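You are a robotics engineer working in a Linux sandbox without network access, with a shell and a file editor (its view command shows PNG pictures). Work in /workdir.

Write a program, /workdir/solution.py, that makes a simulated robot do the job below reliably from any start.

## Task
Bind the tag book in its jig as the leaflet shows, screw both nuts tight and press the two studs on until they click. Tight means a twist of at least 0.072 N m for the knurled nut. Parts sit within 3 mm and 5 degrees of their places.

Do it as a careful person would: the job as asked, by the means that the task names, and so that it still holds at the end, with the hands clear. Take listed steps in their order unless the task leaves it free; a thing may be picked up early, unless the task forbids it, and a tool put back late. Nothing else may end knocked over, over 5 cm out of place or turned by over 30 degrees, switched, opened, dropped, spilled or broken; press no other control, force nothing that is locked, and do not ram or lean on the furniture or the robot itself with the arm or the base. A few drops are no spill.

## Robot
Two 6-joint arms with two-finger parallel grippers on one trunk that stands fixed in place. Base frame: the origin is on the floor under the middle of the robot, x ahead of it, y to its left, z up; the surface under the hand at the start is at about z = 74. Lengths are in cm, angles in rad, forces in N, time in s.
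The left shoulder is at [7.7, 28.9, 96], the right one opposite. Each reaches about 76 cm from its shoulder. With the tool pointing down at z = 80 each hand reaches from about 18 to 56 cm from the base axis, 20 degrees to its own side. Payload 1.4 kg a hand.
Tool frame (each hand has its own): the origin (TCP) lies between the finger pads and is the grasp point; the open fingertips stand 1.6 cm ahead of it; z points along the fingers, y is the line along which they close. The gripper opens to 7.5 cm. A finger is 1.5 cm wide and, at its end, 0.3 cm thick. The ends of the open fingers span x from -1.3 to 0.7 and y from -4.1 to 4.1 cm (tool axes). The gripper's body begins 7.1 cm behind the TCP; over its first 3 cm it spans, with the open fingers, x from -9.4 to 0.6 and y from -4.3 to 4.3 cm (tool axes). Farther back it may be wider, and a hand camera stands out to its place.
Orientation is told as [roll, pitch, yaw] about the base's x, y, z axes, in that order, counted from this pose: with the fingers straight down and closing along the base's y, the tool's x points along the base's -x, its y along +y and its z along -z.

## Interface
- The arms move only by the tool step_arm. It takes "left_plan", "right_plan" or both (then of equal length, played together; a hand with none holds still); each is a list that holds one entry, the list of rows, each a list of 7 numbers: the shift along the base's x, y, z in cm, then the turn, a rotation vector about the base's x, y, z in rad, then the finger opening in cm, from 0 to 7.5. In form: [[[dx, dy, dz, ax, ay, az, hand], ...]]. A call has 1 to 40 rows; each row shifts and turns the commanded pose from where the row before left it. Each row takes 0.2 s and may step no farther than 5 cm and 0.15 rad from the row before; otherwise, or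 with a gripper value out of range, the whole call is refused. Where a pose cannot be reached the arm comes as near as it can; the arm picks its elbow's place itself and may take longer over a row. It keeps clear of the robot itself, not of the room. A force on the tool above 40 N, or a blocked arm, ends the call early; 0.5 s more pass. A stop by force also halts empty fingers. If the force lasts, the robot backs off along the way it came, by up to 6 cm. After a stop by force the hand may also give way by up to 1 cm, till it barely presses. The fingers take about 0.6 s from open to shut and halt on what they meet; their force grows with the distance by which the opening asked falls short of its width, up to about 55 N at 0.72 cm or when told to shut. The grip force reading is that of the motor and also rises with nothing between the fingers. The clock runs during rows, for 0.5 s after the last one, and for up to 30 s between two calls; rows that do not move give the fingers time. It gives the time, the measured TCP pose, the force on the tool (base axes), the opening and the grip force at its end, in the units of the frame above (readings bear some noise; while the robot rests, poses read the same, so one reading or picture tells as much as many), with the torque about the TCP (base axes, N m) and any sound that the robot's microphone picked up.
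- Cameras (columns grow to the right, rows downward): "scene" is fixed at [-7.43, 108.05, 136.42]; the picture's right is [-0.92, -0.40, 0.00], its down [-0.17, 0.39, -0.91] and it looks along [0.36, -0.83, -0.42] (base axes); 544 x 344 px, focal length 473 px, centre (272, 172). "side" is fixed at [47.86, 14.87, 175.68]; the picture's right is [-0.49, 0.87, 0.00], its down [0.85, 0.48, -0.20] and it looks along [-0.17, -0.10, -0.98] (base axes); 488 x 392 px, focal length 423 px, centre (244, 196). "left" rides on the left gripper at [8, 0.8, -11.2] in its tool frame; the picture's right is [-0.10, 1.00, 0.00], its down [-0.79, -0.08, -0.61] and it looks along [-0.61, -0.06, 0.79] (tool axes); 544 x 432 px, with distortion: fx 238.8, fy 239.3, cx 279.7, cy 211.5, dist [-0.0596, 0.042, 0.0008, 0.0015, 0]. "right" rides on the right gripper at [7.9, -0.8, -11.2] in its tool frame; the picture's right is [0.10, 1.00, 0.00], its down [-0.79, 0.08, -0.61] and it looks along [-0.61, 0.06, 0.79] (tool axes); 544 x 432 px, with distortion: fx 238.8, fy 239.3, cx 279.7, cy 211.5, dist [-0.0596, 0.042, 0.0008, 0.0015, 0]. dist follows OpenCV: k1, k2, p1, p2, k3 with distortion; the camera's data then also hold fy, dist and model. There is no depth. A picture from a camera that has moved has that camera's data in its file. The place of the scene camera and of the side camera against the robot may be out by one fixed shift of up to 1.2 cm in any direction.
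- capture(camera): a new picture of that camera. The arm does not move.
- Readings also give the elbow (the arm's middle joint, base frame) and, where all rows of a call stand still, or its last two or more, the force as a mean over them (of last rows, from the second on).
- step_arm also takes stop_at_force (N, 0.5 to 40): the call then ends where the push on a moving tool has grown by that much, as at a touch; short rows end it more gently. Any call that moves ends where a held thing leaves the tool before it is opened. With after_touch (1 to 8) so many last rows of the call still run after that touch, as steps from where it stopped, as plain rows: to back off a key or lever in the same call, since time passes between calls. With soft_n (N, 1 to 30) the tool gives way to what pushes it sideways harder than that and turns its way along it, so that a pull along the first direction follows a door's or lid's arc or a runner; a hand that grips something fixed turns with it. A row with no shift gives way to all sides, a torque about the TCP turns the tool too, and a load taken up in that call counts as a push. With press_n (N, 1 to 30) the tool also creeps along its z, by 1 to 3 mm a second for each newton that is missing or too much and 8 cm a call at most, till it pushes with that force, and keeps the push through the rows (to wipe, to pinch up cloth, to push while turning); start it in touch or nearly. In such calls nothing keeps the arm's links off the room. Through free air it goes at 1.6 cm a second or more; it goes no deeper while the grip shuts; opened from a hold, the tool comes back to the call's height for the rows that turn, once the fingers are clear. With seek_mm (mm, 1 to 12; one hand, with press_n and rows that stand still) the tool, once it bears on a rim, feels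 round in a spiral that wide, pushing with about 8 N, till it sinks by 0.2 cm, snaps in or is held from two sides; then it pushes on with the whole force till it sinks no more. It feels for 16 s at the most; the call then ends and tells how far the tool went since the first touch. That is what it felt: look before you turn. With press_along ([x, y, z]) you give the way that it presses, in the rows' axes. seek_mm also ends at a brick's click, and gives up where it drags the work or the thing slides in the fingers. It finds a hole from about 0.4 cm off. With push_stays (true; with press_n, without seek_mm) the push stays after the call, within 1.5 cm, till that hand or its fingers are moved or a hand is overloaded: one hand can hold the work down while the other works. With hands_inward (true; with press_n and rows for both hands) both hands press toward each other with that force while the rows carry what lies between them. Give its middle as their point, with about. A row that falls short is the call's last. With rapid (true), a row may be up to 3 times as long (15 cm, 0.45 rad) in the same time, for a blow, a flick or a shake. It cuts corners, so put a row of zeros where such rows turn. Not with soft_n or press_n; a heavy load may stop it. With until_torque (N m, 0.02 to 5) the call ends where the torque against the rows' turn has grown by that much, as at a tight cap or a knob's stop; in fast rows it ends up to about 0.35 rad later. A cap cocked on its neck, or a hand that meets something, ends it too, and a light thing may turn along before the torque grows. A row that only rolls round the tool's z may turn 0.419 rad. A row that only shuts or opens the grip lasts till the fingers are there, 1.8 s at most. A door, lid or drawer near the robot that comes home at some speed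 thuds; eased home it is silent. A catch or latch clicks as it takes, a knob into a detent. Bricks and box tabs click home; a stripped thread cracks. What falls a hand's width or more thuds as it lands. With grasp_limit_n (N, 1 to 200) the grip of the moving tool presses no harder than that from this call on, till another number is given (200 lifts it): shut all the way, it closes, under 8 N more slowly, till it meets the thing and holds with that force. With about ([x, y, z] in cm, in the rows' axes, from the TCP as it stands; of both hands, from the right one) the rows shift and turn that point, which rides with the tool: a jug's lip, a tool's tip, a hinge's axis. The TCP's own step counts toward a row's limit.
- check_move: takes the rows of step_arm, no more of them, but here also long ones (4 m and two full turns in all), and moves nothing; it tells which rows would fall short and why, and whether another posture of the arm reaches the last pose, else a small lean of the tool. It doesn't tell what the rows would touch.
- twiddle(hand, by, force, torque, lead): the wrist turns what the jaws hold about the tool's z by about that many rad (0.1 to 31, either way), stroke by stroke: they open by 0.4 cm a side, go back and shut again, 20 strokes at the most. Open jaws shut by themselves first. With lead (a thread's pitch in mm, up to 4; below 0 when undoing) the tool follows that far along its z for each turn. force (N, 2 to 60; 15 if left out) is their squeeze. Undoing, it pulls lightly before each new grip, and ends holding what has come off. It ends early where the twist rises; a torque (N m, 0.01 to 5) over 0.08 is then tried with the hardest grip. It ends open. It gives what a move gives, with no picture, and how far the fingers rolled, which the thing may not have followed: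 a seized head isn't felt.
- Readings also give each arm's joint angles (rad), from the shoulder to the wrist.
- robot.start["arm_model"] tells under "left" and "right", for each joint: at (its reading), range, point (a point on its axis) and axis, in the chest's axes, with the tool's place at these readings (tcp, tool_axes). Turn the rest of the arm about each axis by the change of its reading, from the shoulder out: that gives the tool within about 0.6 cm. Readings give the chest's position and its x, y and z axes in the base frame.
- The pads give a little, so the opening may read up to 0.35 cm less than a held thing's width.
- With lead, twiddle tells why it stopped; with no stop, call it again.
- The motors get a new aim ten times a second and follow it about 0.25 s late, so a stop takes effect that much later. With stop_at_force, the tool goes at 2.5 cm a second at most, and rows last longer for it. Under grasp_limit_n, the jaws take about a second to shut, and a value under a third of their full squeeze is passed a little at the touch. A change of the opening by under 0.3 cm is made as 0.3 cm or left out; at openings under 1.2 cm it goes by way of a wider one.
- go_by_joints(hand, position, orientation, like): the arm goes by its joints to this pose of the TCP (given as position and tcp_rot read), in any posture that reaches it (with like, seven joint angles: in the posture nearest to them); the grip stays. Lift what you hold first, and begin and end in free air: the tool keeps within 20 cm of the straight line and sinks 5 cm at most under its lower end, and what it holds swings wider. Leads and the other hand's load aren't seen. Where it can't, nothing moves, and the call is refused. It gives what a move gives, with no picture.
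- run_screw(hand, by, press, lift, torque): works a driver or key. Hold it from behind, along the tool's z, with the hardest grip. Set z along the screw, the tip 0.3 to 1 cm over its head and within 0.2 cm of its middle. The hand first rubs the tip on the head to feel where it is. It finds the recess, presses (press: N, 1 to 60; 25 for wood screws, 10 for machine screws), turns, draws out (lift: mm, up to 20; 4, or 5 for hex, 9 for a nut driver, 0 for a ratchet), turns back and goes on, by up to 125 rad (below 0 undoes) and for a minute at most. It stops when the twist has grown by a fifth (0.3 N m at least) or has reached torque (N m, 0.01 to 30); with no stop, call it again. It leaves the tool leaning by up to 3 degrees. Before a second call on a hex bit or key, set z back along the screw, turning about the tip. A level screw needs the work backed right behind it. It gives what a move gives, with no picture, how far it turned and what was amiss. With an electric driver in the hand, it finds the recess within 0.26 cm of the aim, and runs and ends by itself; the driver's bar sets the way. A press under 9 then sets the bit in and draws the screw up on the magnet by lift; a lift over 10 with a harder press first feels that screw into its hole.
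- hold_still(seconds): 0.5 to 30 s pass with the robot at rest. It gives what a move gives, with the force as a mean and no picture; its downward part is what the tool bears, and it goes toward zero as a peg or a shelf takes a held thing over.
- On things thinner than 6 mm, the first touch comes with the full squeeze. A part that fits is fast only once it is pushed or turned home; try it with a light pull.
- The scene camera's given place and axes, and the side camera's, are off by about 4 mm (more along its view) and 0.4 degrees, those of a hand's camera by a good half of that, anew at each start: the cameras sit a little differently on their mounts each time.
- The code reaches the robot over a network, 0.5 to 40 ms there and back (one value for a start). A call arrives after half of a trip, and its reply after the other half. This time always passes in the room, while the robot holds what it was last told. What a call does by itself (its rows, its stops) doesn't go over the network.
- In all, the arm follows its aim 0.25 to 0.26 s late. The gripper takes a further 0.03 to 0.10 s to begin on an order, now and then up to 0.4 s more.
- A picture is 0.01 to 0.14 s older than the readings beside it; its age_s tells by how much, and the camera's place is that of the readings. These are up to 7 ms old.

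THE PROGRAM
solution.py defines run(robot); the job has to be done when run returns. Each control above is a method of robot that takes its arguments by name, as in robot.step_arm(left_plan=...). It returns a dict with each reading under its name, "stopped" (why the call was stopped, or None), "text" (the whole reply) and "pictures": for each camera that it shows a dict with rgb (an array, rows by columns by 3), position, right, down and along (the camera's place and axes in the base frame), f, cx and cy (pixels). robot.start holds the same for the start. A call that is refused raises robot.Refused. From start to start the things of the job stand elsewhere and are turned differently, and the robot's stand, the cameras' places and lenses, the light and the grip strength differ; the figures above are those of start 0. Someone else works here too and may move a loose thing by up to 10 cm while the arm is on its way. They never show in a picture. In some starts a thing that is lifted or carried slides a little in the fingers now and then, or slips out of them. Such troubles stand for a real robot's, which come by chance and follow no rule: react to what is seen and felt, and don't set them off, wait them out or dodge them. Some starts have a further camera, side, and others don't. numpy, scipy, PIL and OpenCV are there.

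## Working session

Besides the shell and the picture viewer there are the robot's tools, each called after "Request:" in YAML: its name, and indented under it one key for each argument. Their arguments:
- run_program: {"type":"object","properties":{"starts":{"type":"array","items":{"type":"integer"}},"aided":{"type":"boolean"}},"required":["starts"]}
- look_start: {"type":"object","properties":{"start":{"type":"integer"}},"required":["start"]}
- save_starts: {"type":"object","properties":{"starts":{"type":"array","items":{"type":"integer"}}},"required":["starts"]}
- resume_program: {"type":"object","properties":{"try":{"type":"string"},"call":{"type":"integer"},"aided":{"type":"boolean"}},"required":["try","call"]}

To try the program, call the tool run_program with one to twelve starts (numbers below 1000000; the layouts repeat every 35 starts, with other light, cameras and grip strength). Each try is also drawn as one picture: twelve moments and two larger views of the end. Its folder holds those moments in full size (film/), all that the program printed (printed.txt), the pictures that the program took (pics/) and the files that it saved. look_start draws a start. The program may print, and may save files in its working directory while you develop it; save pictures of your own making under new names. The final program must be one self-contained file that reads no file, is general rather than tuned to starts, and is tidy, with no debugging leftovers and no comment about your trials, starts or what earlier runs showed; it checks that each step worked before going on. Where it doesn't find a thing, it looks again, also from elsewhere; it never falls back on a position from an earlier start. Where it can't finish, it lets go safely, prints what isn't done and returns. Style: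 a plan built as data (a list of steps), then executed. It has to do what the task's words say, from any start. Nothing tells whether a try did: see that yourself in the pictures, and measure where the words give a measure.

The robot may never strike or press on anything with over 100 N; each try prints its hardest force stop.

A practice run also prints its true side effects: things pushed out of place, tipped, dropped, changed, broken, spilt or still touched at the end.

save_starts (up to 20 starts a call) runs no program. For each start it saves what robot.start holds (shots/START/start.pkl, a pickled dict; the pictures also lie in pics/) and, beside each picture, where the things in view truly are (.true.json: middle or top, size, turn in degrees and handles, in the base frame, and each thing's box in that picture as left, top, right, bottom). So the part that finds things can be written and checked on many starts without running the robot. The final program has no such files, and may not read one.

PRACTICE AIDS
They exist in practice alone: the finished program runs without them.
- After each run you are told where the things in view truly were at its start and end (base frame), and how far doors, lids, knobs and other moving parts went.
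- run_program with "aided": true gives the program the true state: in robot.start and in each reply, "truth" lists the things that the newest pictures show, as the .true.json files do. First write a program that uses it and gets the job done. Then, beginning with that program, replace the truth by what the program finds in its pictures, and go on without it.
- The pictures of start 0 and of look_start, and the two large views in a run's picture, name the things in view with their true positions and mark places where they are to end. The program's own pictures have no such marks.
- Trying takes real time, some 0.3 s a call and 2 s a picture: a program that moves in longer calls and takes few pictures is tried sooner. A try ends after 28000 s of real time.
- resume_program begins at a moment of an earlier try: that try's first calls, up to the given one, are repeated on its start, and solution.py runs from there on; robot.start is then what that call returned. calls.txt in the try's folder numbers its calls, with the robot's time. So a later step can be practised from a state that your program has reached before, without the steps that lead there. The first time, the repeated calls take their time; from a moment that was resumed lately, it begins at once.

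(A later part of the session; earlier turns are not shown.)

View /workdir/v/a.png

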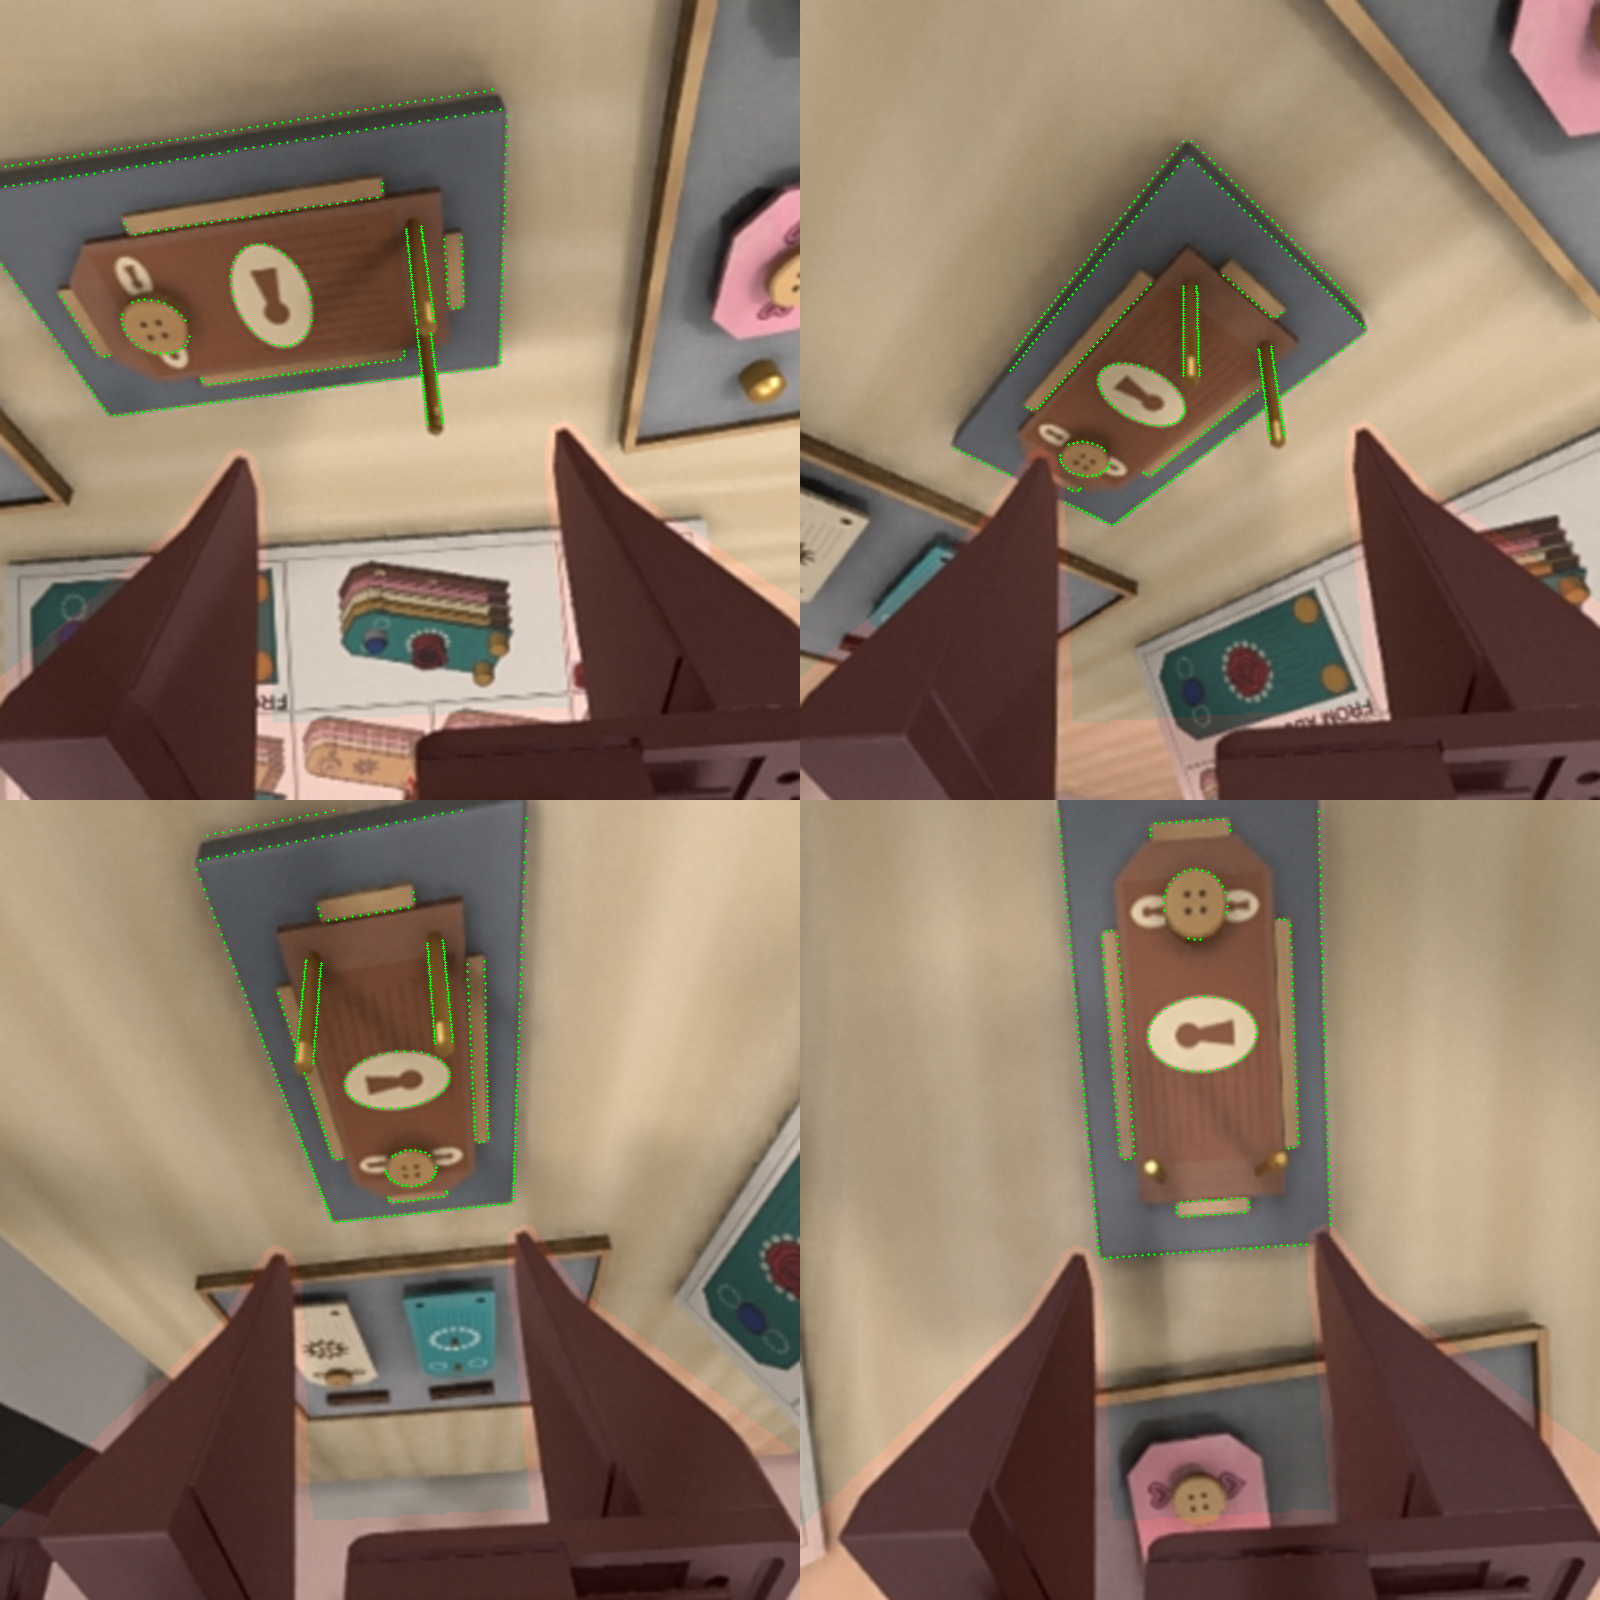

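```bash
cd /workdir; ls -la . src tools exp runs v | head -150; cat src/00_head.py src/10_geometry.py
```

```text
.:
total 44
drwxr-xr-x 10 agent agent 4096 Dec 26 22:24 .
drwxr-xr-x 22 root  root  4096 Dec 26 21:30 ..
drwxr-xr-x  2 agent agent 4096 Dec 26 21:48 exp
drwxr-xr-x  2 agent agent 4096 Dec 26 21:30 pics
drwxr-xr-x  8 agent agent 4096 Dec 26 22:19 runs
drwxr-xr-x 37 agent agent 4096 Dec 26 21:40 shots
-rw-r--r--  1 agent agent 3363 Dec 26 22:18 solution.py
drwxr-xr-x  2 agent agent 4096 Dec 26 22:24 src
drwxr-xr-x  3 agent agent 4096 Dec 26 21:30 start0
drwxr-xr-x  2 agent agent 4096 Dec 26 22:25 tools
drwxr-xr-x  2 agent agent 4096 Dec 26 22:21 v

exp:
total 12
drwxr-xr-x  2 agent agent 4096 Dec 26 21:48 .
drwxr-xr-x 10 agent agent 4096 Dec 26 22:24 ..
-rw-r--r--  1 agent agent 1734 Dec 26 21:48 base.py

runs:
total 32
drwxr-xr-x  8 agent agent 4096 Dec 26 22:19 .
drwxr-xr-x 10 agent agent 4096 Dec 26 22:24 ..
drwxr-xr-x  3 agent agent 4096 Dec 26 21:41 003_start2
drwxr-xr-x  4 agent agent 4096 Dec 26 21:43 004_start0
drwxr-xr-x  4 agent agent 4096 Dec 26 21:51 005_start0
drwxr-xr-x  4 agent agent 4096 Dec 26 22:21 006_start0
drwxr-xr-x  4 agent agent 4096 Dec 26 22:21 006_start10
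drwxr-xr-x  4 agent agent 4096 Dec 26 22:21 006_start11

src:
total 32
drwxr-xr-x  2 agent agent 4096 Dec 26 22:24 .
drwxr-xr-x 10 agent agent 4096 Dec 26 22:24 ..
-rw-r--r--  1 agent agent  141 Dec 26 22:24 00_head.py
-rw-r--r--  1 agent agent 1856 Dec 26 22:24 10_geometry.py
-rw-r--r--  1 agent agent 6415 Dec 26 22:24 20_shapes.py
-rw-r--r--  1 agent agent 7218 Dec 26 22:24 30_picture.py

tools:
total 26316
drwxr-xr-x  2 agent agent     4096 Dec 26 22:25 .
drwxr-xr-x 10 agent agent     4096 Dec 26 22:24 ..
-rw-r--r--  1 agent agent    60552 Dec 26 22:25 e1.pkl
-rw-r--r--  1 agent agent     1920 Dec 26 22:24 e1.py
-rw-r--r--  1 agent agent     1037 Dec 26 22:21 f1.py
-rw-r--r--  1 agent agent     1176 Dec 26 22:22 f2.py
-rw-r--r--  1 agent agent     3958 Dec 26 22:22 f3.pkl
-rw-r--r--  1 agent agent     3353 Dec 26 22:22 f3.py
-rw-r--r--  1 agent agent     3571 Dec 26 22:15 g0.py
-rw-r--r--  1 agent agent 17642009 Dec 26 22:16 g1.pkl
-rw-r--r--  1 agent agent     2789 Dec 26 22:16 g1.py
-rw-r--r--  1 agent agent  9174211 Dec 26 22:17 g2.pkl
-rw-r--r--  1 agent agent     1719 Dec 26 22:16 g2.py
-rw-r--r--  1 agent agent      592 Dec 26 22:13 j1.py
-rw-r--r--  1 agent agent     1955 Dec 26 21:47 kin.py
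-rw-r--r--  1 agent agent     1524 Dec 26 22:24 lib.py
-rw-r--r--  1 agent agent      698 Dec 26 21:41 ls.py
-rw-r--r--  1 agent agent      820 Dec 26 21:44 mont.py
-rw-r--r--  1 agent agent     1079 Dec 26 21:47 reach.py
-rw-r--r--  1 agent agent        0 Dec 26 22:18 short.py

v:
total 16424
drwxr-xr-x  2 agent agent    4096 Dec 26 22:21 .
drwxr-xr-x 10 agent agent    4096 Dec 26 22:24 ..
-rw-r--r--  1 agent agent 2462770 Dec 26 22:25 a.png
-rw-r--r--  1 agent agent 1573990 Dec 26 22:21 b.png
-rw-r--r--  1 agent agent 1585709 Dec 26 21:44 c.png
-rw-r--r--  1 agent agent  410027 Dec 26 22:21 leftmean.png
-rw-r--r--  1 agent agent 3557620 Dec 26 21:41 m0.png
-rw-r--r--  1 agent agent 3566174 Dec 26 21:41 m1.png
-rw-r--r--  1 agent agent 3221957 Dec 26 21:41 m2.png
-rw-r--r--  1 agent agent  413557 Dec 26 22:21 rightmean.png
"""Bind the tag book."""
import cv2
import numpy as np
from scipy.optimize import least_squares
from scipy.spatial.transform import Rotation


# ---------------------------------------------------------------- geometry

X, Y, Z = np.eye(3)
DOWN = np.diag([-1.0, 1.0, -1.0])       # tool axes with the fingers straight down


def rotation(vector):
    return cv2.Rodrigues(np.asarray(vector, float).reshape(3, 1))[0]


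def rotation_vector(matrix):
    return Rotation.from_matrix(matrix).as_rotvec()


def frame(origin=(0, 0, 0), axes=np.eye(3)):
    pose = np.eye(4)
    pose[:3, :3], pose[:3, 3] = axes, origin
    return pose


def upright(origin, yaw=0.0):
    return frame(origin, rotation(yaw * Z))


def inverse(pose):
    return frame(-pose[:3, :3].T @ pose[:3, 3], pose[:3, :3].T)


def carry(pose, points):
    return np.asarray(points, float) @ pose[:3, :3].T + pose[:3, 3]


def nudge(twist):
    """The small motion for a twist (shift, then rotation vector)."""
    return frame(twist[:3], rotation(twist[3:]))


def twist_of(pose):
    return np.r_[pose[:3, 3], rotation_vector(pose[:3, :3])]


def shifted(pose, by):
    return frame(pose[:3, 3] + by, pose[:3, :3])


def difference(goal, pose):
    """Shift and turn, in the common outer axes, that take pose to goal."""
    return np.r_[goal[:3, 3] - pose[:3, 3], rotation_vector(goal[:3, :3] @ pose[:3, :3].T)]


def between(first, second, share):
    step = share * difference(second, first)
    return frame(first[:3, 3] + step[:3], rotation(step[3:]) @ first[:3, :3])


def yaw_of(pose):
    return np.arctan2(pose[1, 0] - pose[0, 1], pose[0, 0] + pose[1, 1])


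def lean_of(pose):
    return np.arccos(np.clip(pose[2, 2], -1, 1))


def unit(vectors):
    return vectors / (np.linalg.norm(vectors, axis=-1, keepdims=True) + 1e-12)


def attitude(yaw, tilt):
    """Tool axes: tilted about the closing line (positive raises the camera), then turned about the vertical."""
    return rotation(yaw * Z) @ rotation(tilt * Y) @ DOWN
```

```bash
cd /workdir; cat src/20_shapes.py src/30_picture.py
```

```text
# ---------------------------------------------------------------- shapes
# An edge is sampled as rows of (point, direction).

def line(start, end, spacing=0.25):
    start, end = np.array(start, float), np.array(end, float)
    length = np.linalg.norm(end - start)
    margin = min(0.2, length / 3) / length
    shares = np.linspace(margin, 1 - margin, max(2, int(length / spacing)))[:, None]
    return np.hstack([start + shares * (end - start), 0 * shares + unit(end - start)])


def oval(x, y, z, half_x, half_y=None, count=24):
    half_y = half_y or half_x
    angle = (np.arange(count) + 0.5) * 2 * np.pi / count
    along = unit(np.c_[-half_x * np.sin(angle), half_y * np.cos(angle), 0 * angle])
    return np.c_[x + half_x * np.cos(angle), y + half_y * np.sin(angle), z + 0 * angle, along]


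class Prism:
    """An upright convex solid; its corners run anticlockwise."""

    def __init__(self, corners, foot, top, show=("top", "foot")):
        self.corners, self.foot, self.top, self.show = np.array(corners, float), foot, top, show
        ahead = np.roll(self.corners, -1, axis=0)
        outward = unit((ahead - self.corners)[:, ::-1] * [1, -1])
        self.normals = np.vstack([np.c_[outward, np.zeros(len(outward))], Z, -Z])
        self.levels = np.r_[(outward * self.corners).sum(1), top, -foot]
        sides = [line([*a, top], [*b, top]) for a, b in zip(self.corners, ahead) if show]
        self.rim = np.vstack(sides) if sides else np.zeros((0, 6))

    def hides(self, points, eye, margin):
        """Which points the solid, grown by margin, hides from the eye."""
        room = self.levels + margin - self.normals @ eye
        rate = (points - eye) @ self.normals.T
        with np.errstate(divide="ignore", invalid="ignore"):
            share = room / rate
        enter = np.where(rate < 0, share, 0).max(1)
        leave = np.where(rate >= 0, share, 1).min(1)
        return enter < np.minimum(leave, 1)

    def edges(self, eye, focal):
        """The edges that face the eye and stand apart from each other in its picture."""
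        sight = eye - self.rim[:, :3]
        distance = np.linalg.norm(sight, axis=1)
        outward = np.cross(self.rim[:, 3:], Z)
        side_px = (self.top - self.foot) * focal * (sight * outward).sum(1) / distance ** 2
        found = [self.rim[(side_px < 0.4) | (side_px > 2.5)]] if "top" in self.show else []
        if "foot" in self.show:
            found.append(self.rim[side_px > 2.5] - [0, 0, self.top - self.foot, 0, 0, 0])
        return found


class Drum(Prism):
    """An upright cylinder."""

    def __init__(self, x, y, radius, foot, top, show=("top", "foot", "flanks")):
        super().__init__(oval(x, y, 0, radius, count=16)[:, :2], foot, top, ())
        self.middle, self.radius, self.show = np.array([x, y]), radius, show
        self.rim = oval(x, y, top, radius, count=32)

    def edges(self, eye, focal):
        found = super().edges(eye, focal)
        towards = eye[:2] - self.middle
        away = np.linalg.norm(towards)
        if "flanks" in self.show and away > 0.25 * abs(eye[2] - self.top) + self.radius:
            for angle in np.arctan2(towards[1], towards[0]) + np.arccos(self.radius / away) * np.array([1, -1]):
                x, y = self.middle + self.radius * np.array([np.cos(angle), np.sin(angle)])
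                found.append(line([x, y, self.foot], [x, y, self.top], 0.15))
        return found


def block(x0, x1, y0, y1, foot, top, show=("top", "foot")):
    return Prism([(x0, y0), (x1, y0), (x1, y1), (x0, y1)], foot, top, show)


class Shape:
    """Solids and flat marks that move as one."""

    def __init__(self, solids, marks=()):
        self.solids, self.marks = list(solids), list(marks)

    def hides(self, points, eye, margin):
        return np.any([solid.hides(points, eye, margin) for solid in self.solids], axis=0)

    def edges(self, eye, focal):
        found = np.vstack([edge for solid in self.solids for edge in solid.edges(eye, focal)] + self.marks)
        return found[~self.hides(found[:, :3], eye, -0.03)]


# Frames: the jig's origin is on its plate midway between the posts; that of a page or bar is on its underside
# midway between the holes; y points from the tag's tip to its holes. Round parts have it in the middle of the foot.
POST_X, POST_TOP, POST_RADIUS = 1.9, 5.7, 0.235
SHEET, BAR, WIDTH = 0.4, 0.8, 5.6
TAG = [(-2.8, 0.9), (-2.8, -10.3), (-1.6, -11.5), (1.6, -11.5), (2.8, -10.3), (2.8, 0.9)]


def holes(z):
    return [oval(x, 0, z, 0.27, count=10) for x in (-POST_X, POST_X)]


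def button():
    return Drum(0, -9.1, 1.1, SHEET, 1.1, ("top",))


JIG = Shape([block(-4.6, 4.6, -13.5, 2.9, -1.4, 0),
             block(2.85, 3.4, -8.8, -0.8, 0, 0.3, ("top",)), block(-3.4, -2.85, -8.8, -0.8, 0, 0.3, ("top",)),
             block(-1.4, 1.4, 0.95, 1.5, 0, 0.3, ("top",)), block(-1.4, 1.4, -12.1, -11.55, 0, 0.3, ("top",)),
             Prism(TAG, 0, SHEET, ()), button()]
            + [Drum(x, 0, POST_RADIUS, SHEET, POST_TOP - 0.15, ("flanks",)) for x in (-POST_X, POST_X)],
            [oval(0, -5.05, SHEET, 2.0, 1.3, 40)])
PAGE = Shape([Prism(TAG, 0, SHEET), button()], holes(SHEET))
COVER = Shape([Prism(TAG, 0, SHEET)], holes(SHEET))
SPACER = Shape([block(-2.8, 2.8, -0.7, 0.7, 0, BAR)], holes(BAR))

# A finger's outline in the tool frame, y counted outward from its pad: down its back, over its tip, up its slant.
FINGER = np.array([(0.64, 1.80, -3.74), (0.65, 1.13, -2.17), (0.63, 0.74, -1.21), (0.62, 0.53, 0.08),
                   (0.63, 0.25, 1.53), (0.54, 0.02, 1.55), (-0.39, 0.01, 1.52), (-0.64, 0.01, 1.38),
                   (-1.68, 0.00, 0.16), (-2.59, 0.06, -0.83), (-4.12, 0.17, -2.53)])
FINGER_ROOT = np.array([(0.65, 3.0, -6.0), (0.65, 3.0, -7.3), (0.65, 0.0, -7.3), (-7.0, 0.0, -5.6)])
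GRIPPER_BODY = np.array([(0.7, -9.0, -6.3), (0.7, 9.0, -6.3), (-9.0, 9.0, -7.0), (-9.0, -9.0, -7.0),
                         (-4.0, -9.0, -14.0), (-4.0, 9.0, -14.0)])


def finger_points(points, opening, side):
    return (points + [0, opening / 2, 0]) * [1, side, 1]


class Fingers:
    """The outline of both fingers as the hand's own camera sees it."""

    def __init__(self, opening):
        chains = [finger_points(FINGER, opening, side) for side in (-1, 1)]
        self.outline = np.vstack([line(a, b, 0.15) for chain in chains for a, b in zip(chain, chain[1:])])

    def edges(self, eye, focal):
        return self.outline


# ---------------------------------------------------------------- pictures

class Fit:
    """A shape's pose in the camera's frame, with how well the picture backs it."""

    def __init__(self, pose, information=np.zeros((6, 6)), backed=0.0, count=0):
        self.pose, self.information, self.backed, self.count = pose, information, backed, count


class Picture:
    """One picture of a hand camera."""

    def __init__(self, data):
        self.rgb = data["rgb"].astype(np.float32)
        self.height, self.width = self.rgb.shape[:2]
        self.focal = np.array([data["f"], data.get("fy", data["f"])])
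        self.centre = np.array([data["cx"], data["cy"]]) - 0.5
        self.distortion = np.array(data.get("dist", np.zeros(5)), float)
        self.blind = np.zeros(self.rgb.shape[:2], np.uint8)
        smooth = cv2.GaussianBlur(self.rgb, (0, 0), 0.9)
        self.slopes = cv2.Sobel(smooth, -1, 1, 0) / 8, cv2.Sobel(smooth, -1, 0, 1) / 8

    def project(self, points):
        depth = np.maximum(points[..., 2], 0.5)
        x, y = points[..., 0] / depth, points[..., 1] / depth
        k1, k2, p1, p2, k3 = self.distortion
        r = np.minimum(x * x + y * y, 3.0)
        gain = 1 + r * (k1 + r * (k2 + r * k3))
        return self.centre + self.focal * np.stack([x * gain + 2 * p1 * x * y + p2 * (r + 2 * x * x),
                                                    y * gain + p1 * (r + 2 * y * y) + 2 * p2 * x * y], -1)

    def rays(self, pixels):
        lens = np.array([[self.focal[0], 0, self.centre[0]], [0, self.focal[1], self.centre[1]], [0, 0, 1]])
        flat = cv2.undistortPoints(np.asarray(pixels, float).reshape(-1, 1, 2), lens, self.distortion)
        return np.c_[flat.reshape(-1, 2), np.ones(len(flat))]

    def sample(self, pixels, image=None):
        pixels = pixels.astype(np.float32)
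        return cv2.remap(self.rgb if image is None else image, pixels[..., 0], pixels[..., 1], cv2.INTER_CUBIC,
                         borderMode=cv2.BORDER_REPLICATE)

    def blank_gripper(self, mount, opening):
        """Mark the pixels that the hand's own fingers and body cover."""
        finger = np.vstack([FINGER[4:], FINGER[:4]])
        for points in [GRIPPER_BODY] + [finger_points(part, opening, side) for side in (-1, 1)
                                        for part in (finger[[0, 1, 2, 3, 4, 9, 10]],
                                                     np.vstack([FINGER[[1, 2, 8, 10]], FINGER_ROOT]))]:
            pixels = self.project(carry(inverse(mount), points))
            cv2.fillConvexPoly(self.blind, cv2.convexHull(np.round(pixels).astype(np.int32)), 1)
        self.blind = cv2.dilate(self.blind, cv2.getStructuringElement(cv2.MORPH_ELLIPSE, (7, 7)))

    def shows(self, pixels, border=4):
        column, row = np.round(pixels).astype(int).T
        inside = (column >= border) & (column < self.width - border) & (row >= border) & (row < self.height - border)
        return inside & (self.blind[row * inside, column * inside] == 0)

    def outline(self, shape, pose, others=()):
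        """The shape's visible edge points, their pixels and the normals of the edges there."""
        edges = shape.edges(inverse(pose)[:3, 3], self.focal[0])
        points = carry(pose, edges[:, :3])
        pixels = self.project(points)
        seen = self.shows(pixels) & (points[:, 2] > 2)
        for other, its_pose in others:
            back = inverse(its_pose)
            seen &= ~other.hides(carry(back, points), back[:3, 3], 0.12)
        along = self.project(points + 0.01 * edges[:, 3:] @ pose[:3, :3].T) - pixels
        return edges[seen, :3], pixels[seen], unit(along[seen])[:, ::-1] * [1, -1]

    def align(self, shape, pose, others, reach):
        """Slide the outline over the picture; gives the best mean edge strength and the pose there."""
        points, pixels, normals = self.outline(shape, pose, others)
        if len(points) < 12:
            return 0.0, pose
        every = max(1, len(points) // 200)
        pixels, normals = pixels[::every], normals[::every]
        shifts = np.mgrid[-reach:reach + 1, -reach:reach + 1].reshape(2, -1).T
        column, row = np.moveaxis(np.round(pixels).astype(int) + shifts[:, None], -1, 0)
        column, row = np.clip(column, 0, self.width - 1), np.clip(row, 0, self.height - 1)
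        across = self.slopes[0][row, column] * normals[:, :1] + self.slopes[1][row, column] * normals[:, 1:]
        strength = np.sqrt((across ** 2).sum(-1))
        scores = (strength / (strength + 6) * (1 - self.blind[row, column])).mean(1)
        scores *= 1 - 0.08 * (shifts ** 2).sum(1) / max(reach, 1) ** 2
        best = scores.argmax()
        depth = carry(pose, points)[:, 2].mean()
        return scores[best], shifted(pose, np.r_[shifts[best] * depth / self.focal, 0])

    def edge_offsets(self, pixels, normals, reach):
        """How far along each normal the nearest clear edge lies, and whether there is one."""
        steps = np.arange(-reach - 1, reach + 1.01, 0.5)
        track = pixels[:, None] + steps[:, None] * normals[:, None]
        aside = 0.7 * normals[:, None, ::-1] * [1, -1]
        profile = (self.sample(track) + self.sample(track + aside) + self.sample(track - aside)) / 3
        slope = np.linalg.norm(profile[:, 2:] - profile[:, :-2], axis=2)
        before, here, after = slope[:, :-2], slope[:, 1:-1], slope[:, 2:]
        steps = steps[2:-2]
        worth = (here >= before) * (here >= after) * here / (here + 12) * np.exp(-0.5 * (steps / reach) ** 2)
        best = np.arange(len(pixels)), worth.argmax(1)
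        fine = 0.25 * (before[best] - after[best]) / np.minimum(before[best] - 2 * here[best] + after[best], -1e-6)
        return steps[best[1]] + np.clip(fine, -0.5, 0.5), (worth[best] > 0) & (here[best] > 6)

    def fit(self, shape, guess, spread, others=(), start=None, reaches=(4, 3, 2.5, 2, 2, 1.5, 1.5)):
        """Refine a pose on the picture's edges. spread: how far the guess may be out, along and about its axes."""
        pose = guess if start is None else start
        prior = np.diag(1 / np.square(spread))
        result = Fit(pose)
        for reach in reaches:
            points, pixels, normals = self.outline(shape, pose, others)
            if len(points) < 12:
                return Fit(pose)
            offsets, clear = self.edge_offsets(pixels, normals, reach)
            rates = np.stack([((self.project(carry(pose @ nudge(1e-4 * axis), points)) - pixels) * normals).sum(1)
                              for axis in np.eye(6)], 1) / 1e-4
            astray, step = twist_of(inverse(guess) @ pose), np.zeros(6)
            for scale in (reach / 2, reach / 4, reach / 5):
                weights = clear / (1 + ((offsets - rates @ step) / scale) ** 2) ** 2 / EDGE_NOISE ** 2
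                information = rates.T @ (weights[:, None] * rates)
                step = np.linalg.solve(information + prior, rates.T @ (weights * offsets) - prior @ astray)
            pose = pose @ nudge(step)
            good = clear & (np.abs(offsets - rates @ step) < 0.6)
            result = Fit(pose, information, good.mean(), int(good.sum()))
        return result


EDGE_NOISE = 0.6        # px; covers the errors that neighbouring samples share
```

```bash
cd /workdir; cat tools/lib.py tools/kin.py tools/mont.py exp/base.py; cat tools/e1.py
```

```text
import glob,pickle,json,sys
for f in sorted(glob.glob('/workdir/src/[0-8]*.py')): exec(compile(open(f).read(),f,'exec'))
np.set_printoptions(linewidth=200,suppress=True,precision=3)
def start(s): return pickle.load(open(f'/workdir/shots/{s}/start.pkl','rb'))
def truth(s):
    T={}
    for f in glob.glob(f'/workdir/shots/{s}/pics/*.true.json'):
        for t in json.load(open(f))['things']: T[(t['name'],tuple(t['centre']))]=t
    return list(T.values())
def campose(p): return frame(p['position'],Rotation.from_matrix(np.array([p['right'],p['down'],p['along']]).T).as_matrix())
def toolpose(r,h): return frame(r[h+'_position'],Rotation.from_euler('xyz',r[h+'_tcp_rot']).as_matrix()@DOWN)
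def overlay(pic,items,box=None,s=4):
    box=box or (0,0,pic.width,pic.height)
    im=pic.rgb.copy(); im[pic.blind>0]+=[25,0,0]
    im=cv2.resize(np.clip(im,0,255).astype(np.uint8)[box[1]:box[3],box[0]:box[2],::-1],None,fx=s,fy=s,interpolation=cv2.INTER_CUBIC)
    for k,it in enumerate(items):
        uv=it if isinstance(it,np.ndarray) else pic.outline(*it)[1]
        for u in uv: cv2.circle(im,tuple(np.round((u-box[:2]+0.5)*s-0.5).astype(int).tolist()),1,[(0,255,0),(255,0,255),(255,255,0),(0,0,255)][k%4],-1)
    return im
def grid(ims,cols,out):
    H=max(i.shape[0] for i in ims);W=max(i.shape[1] for i in ims)
    ims=[cv2.copyMakeBorder(i,0,H-i.shape[0],0,W-i.shape[1],0) for i in ims]
    while len(ims)%cols: ims.append(ims[0]*0)
    cv2.imwrite(out,np.vstack([np.hstack(ims[i:i+cols]) for i in range(0,len(ims),cols)]))
import numpy as np, pickle, json, glob
from scipy.spatial.transform import Rotation as Rot
from scipy.optimize import least_squares
def rv(v): return Rot.from_rotvec(v).as_matrix()
def Rx(a): return rv([a,0,0])
def Ry(a): return rv([0,a,0])
def Rz(a): return rv([0,0,a])
DOWN=np.diag([-1.,1,-1])
J=[0,1,3,4,5,6]
class Arm:
    def __init__(s,m,chest=(0,0,96)):
        s.at=np.array(m['at'])[J]; s.rng=np.array(m['range'])[J]; s.pt=np.array(m['point'])[J]+chest
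        s.ax=np.array(m['axis'])[J]; s.ax/=np.linalg.norm(s.ax,axis=1)[:,None]
        s.tcp=np.array(m['tcp'])+chest; s.R0=Rot.from_matrix(np.array(m['tool_axes']).T).as_matrix()
    def fk(s,q,jac=False):
        R=np.eye(3);t=np.zeros(3);A=[];P=[]
        for i in range(6):
            A.append(R@s.ax[i]);P.append(R@s.pt[i]+t)
            a=s.ax[i];d=q[i]-s.at[i]
            K=np.array([[0,-a[2],a[1]],[a[2],0,-a[0]],[-a[1],a[0],0]]);Ri=np.eye(3)+np.sin(d)*K+(1-np.cos(d))*K@K
            t=t+R@(s.pt[i]-Ri@s.pt[i]);R=R@Ri
        p=R@s.tcp+t;Rt=R@s.R0
        if jac:
            A=np.array(A);P=np.array(P)
            return p,Rt,np.vstack([np.cross(A,p-P).T,A.T])
        return p,Rt
    def ik(s,p,R,q=None,it=60):
        q=np.array([np.clip(0.3,*s.rng[0]),0.8,1.2,1.0,1.57,0]) if q is None else q.copy()
        W=np.array([1,1,1,20,20,20.])
        for k in range(it):
            pp,RR,Jm=s.fk(q,True)
            e=np.r_[p-pp,Rot.from_matrix(R@RR.T).as_rotvec()]*W
            if np.linalg.norm(e)<1e-3: break
            Jw=Jm*W[:,None]
            dq=np.linalg.solve(Jw.T@Jw+0.3*np.eye(6),Jw.T@e)
            q=q+dq*min(1,0.4/np.abs(dq).max()); q[2]=max(q[2],0.25)
        return q,np.linalg.norm(e)
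def truth(s):
    T={}
    for f in glob.glob(f'/workdir/shots/{s}/pics/*.true.json'):
        for t in json.load(open(f))['things']: T[(t['name'],tuple(t['centre']))]=t
    return list(T.values())
def start(s): return pickle.load(open(f'/workdir/shots/{s}/start.pkl','rb'))
import sys,cv2,numpy as np
# usage: mont.py out cols scale [crop x0,y0,x1,y1|-] [rot] files...
out,cols,sc,crop=sys.argv[1],int(sys.argv[2]),float(sys.argv[3]),sys.argv[4]
fs=sys.argv[5:]
rot=fs[0]=='rot'
if rot: fs=fs[1:]
ims=[]
for f in fs:
    im=cv2.imread(f)
    if crop!='-':
        x0,y0,x1,y1=map(int,crop.split(',')); im=im[y0:y1,x0:x1]
    if rot: im=im[::-1,::-1]
    im=cv2.resize(im,None,fx=sc,fy=sc,interpolation=cv2.INTER_CUBIC if sc>1 else cv2.INTER_AREA)
    cv2.putText(im,f.split('/')[-1][:-4],(3,14),0,0.5,(0,0,255),1); ims.append(im)
H=max(i.shape[0] for i in ims);W=max(i.shape[1] for i in ims)
ims=[cv2.copyMakeBorder(i,0,H-i.shape[0],0,W-i.shape[1],0) for i in ims]
while len(ims)%cols: ims.append(ims[0]*0)
cv2.imwrite(out,np.vstack([np.hstack(ims[i:i+cols]) for i in range(0,len(ims),cols)]))
import numpy as np, pickle
from scipy.spatial.transform import Rotation as Rot
def rv(v): return Rot.from_rotvec(v).as_matrix()
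def Rx(a): return rv([a,0,0])
def Ry(a): return rv([0,a,0])
def Rz(a): return rv([0,0,a])
DOWN=np.diag([-1.,1,-1])
def ori(yaw,tilt,roll=0): return Rz(np.radians(yaw))@Ry(np.radians(tilt))@Rx(np.radians(roll))@DOWN
class Dev:
    def __init__(s,robot):
        s.robot=robot; s.r=robot.start; s.log=[]
        s.cmd={h:s.read(h) for h in ('left','right')}; s.op={'left':7.5,'right':7.5}
    def read(s,h): return np.array(s.r[h+'_position']),Rot.from_euler('xyz',s.r[h+'_tcp_rot']).as_matrix()@DOWN
    def go(s,h,p,R=None,op=None,v=3,still=2,quiet=False,**kw):
        p0,R0=s.cmd[h]; R=R0 if R is None else R
        op=s.op[h] if op is None else op; s.op[h]=op
        d=np.array(p)-p0; w=Rot.from_matrix(R@R0.T).as_rotvec()
        n=int(max(np.linalg.norm(d)/v,np.linalg.norm(w)/0.1))+1
        rows=[list(map(float,[*(d/n),*(w/n),op]))]*n+[[0,0,0,0,0,0,op]]*still
        s.r=s.robot.step_arm(**{h+'_plan':[rows]},**kw)
        s.cmd[h]=(np.array(p,float),R)
        pm,Rm=s.read(h)
        s.log.append(dict(kind='go',h=h,cmd=s.cmd[h],r={k:v for k,v in s.r.items() if k!='pictures'}))
        if not quiet: print('go',h,np.round(p,2),'err',np.round(pm-p,2),np.round(np.degrees(Rot.from_matrix(Rm@R.T).as_rotvec()),1),s.r['stopped'],s.r[h+'_ft_force'],s.r[h+'_opening'])
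        return s.r
    def cap(s,c,tag=''):
        r=s.robot.capture(camera=c)
        s.log.append(dict(kind='pic',cam=c,tag=tag,pic=r['pictures'][c],cmd=s.cmd.get(c),r={k:v for k,v in s.r.items() if k!='pictures'},truth=r.get('truth')))
        return r['pictures'][c]
    def save(s): pickle.dump(s.log,open('log.pkl','wb'))
from lib import *
import kin,time
rows=[];ims=[]
for run,s in (('005',0),('006',0),('006',10),('006',11)):
    d=start(s); A=kin.Arm(d['arm_model']['left']); jig=[t for t in truth(s) if 'jig' in t['name']][0]['centre']; TJ=frame([jig[0],jig[1]+5.3,75.4])
    m0=inverse(toolpose(d,'left'))@campose(d['pictures']['left'])
    P=Picture(d['pictures']['left']); F=Fingers(7.49); g=inverse(m0)
    sc,st=P.align(F,g,(),12); f=P.fit(F,g,[.25,.25,.25,.004,.004,.004],start=st); mount=inverse(f.pose); print(sc,f.backed,twist_of(inverse(m0)@mount),mount[:3,3]-m0[:3,3])
    corr=np.eye(4)
    for i,e in enumerate([e for e in pickle.load(open(f'../runs/{run}_start{s}/log.pkl','rb')) if e['kind']=='pic' and e['cam']=='left']):
        if e['tag']=='push' or (run=='005' and i>13): continue
        P=Picture(e['pic']); P.blank_gripper(mount,e['r']['left_opening'])
        T=toolpose(e['r'],'left'); g=inverse(T@mount)@TJ
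        best=None
        for yaw in (-.04,0,.04):
            sc,st=P.align(JIG,g@upright([0,0,0],yaw),(),24)
            if best is None or sc>best[0]: best=sc,st
        f=P.fit(JIG,g,[2,2,2,.08,.08,.08],start=best[1],reaches=(6,5,4,3,2.5,2,2,1.5,1.5))
        Tt=TJ@inverse(f.pose)@inverse(mount); dd=difference(Tt,T)
        q=np.array(e['r']['left_joint angles'])[kin.J]; qr=A.ik(T[:3,3],T[:3,:3],q)[0]; qt=A.ik(Tt[:3,3],Tt[:3,:3],q)[0]; qc=A.ik(*e['cmd'],q)[0]
        sd=np.sqrt(np.diag(np.linalg.inv(f.information+1e-6*np.eye(6))))
        if run=='006' and s==10 or run=='005': print(e['tag'],'%.2f %.2f %d'%(best[0],f.backed,f.count),dd[:3].round(2),np.degrees(dd[3:]).round(1),'dq',np.round((qt-qr)*1000),'cmd',np.round((qc-qr)*1000))
        rows.append(dict(run=run,s=s,qr=qr,qc=qc,fit=f.__dict__,TJ=TJ,mount=mount,tag=e['tag']))
        if s==10 and i in (2,5,8,19): ims.append(overlay(P,[(JIG,f.pose)],(120,0,440,320),2.5))
pickle.dump(rows,open('e1.pkl','wb')); grid(ims,2,'../v/a.png')
```

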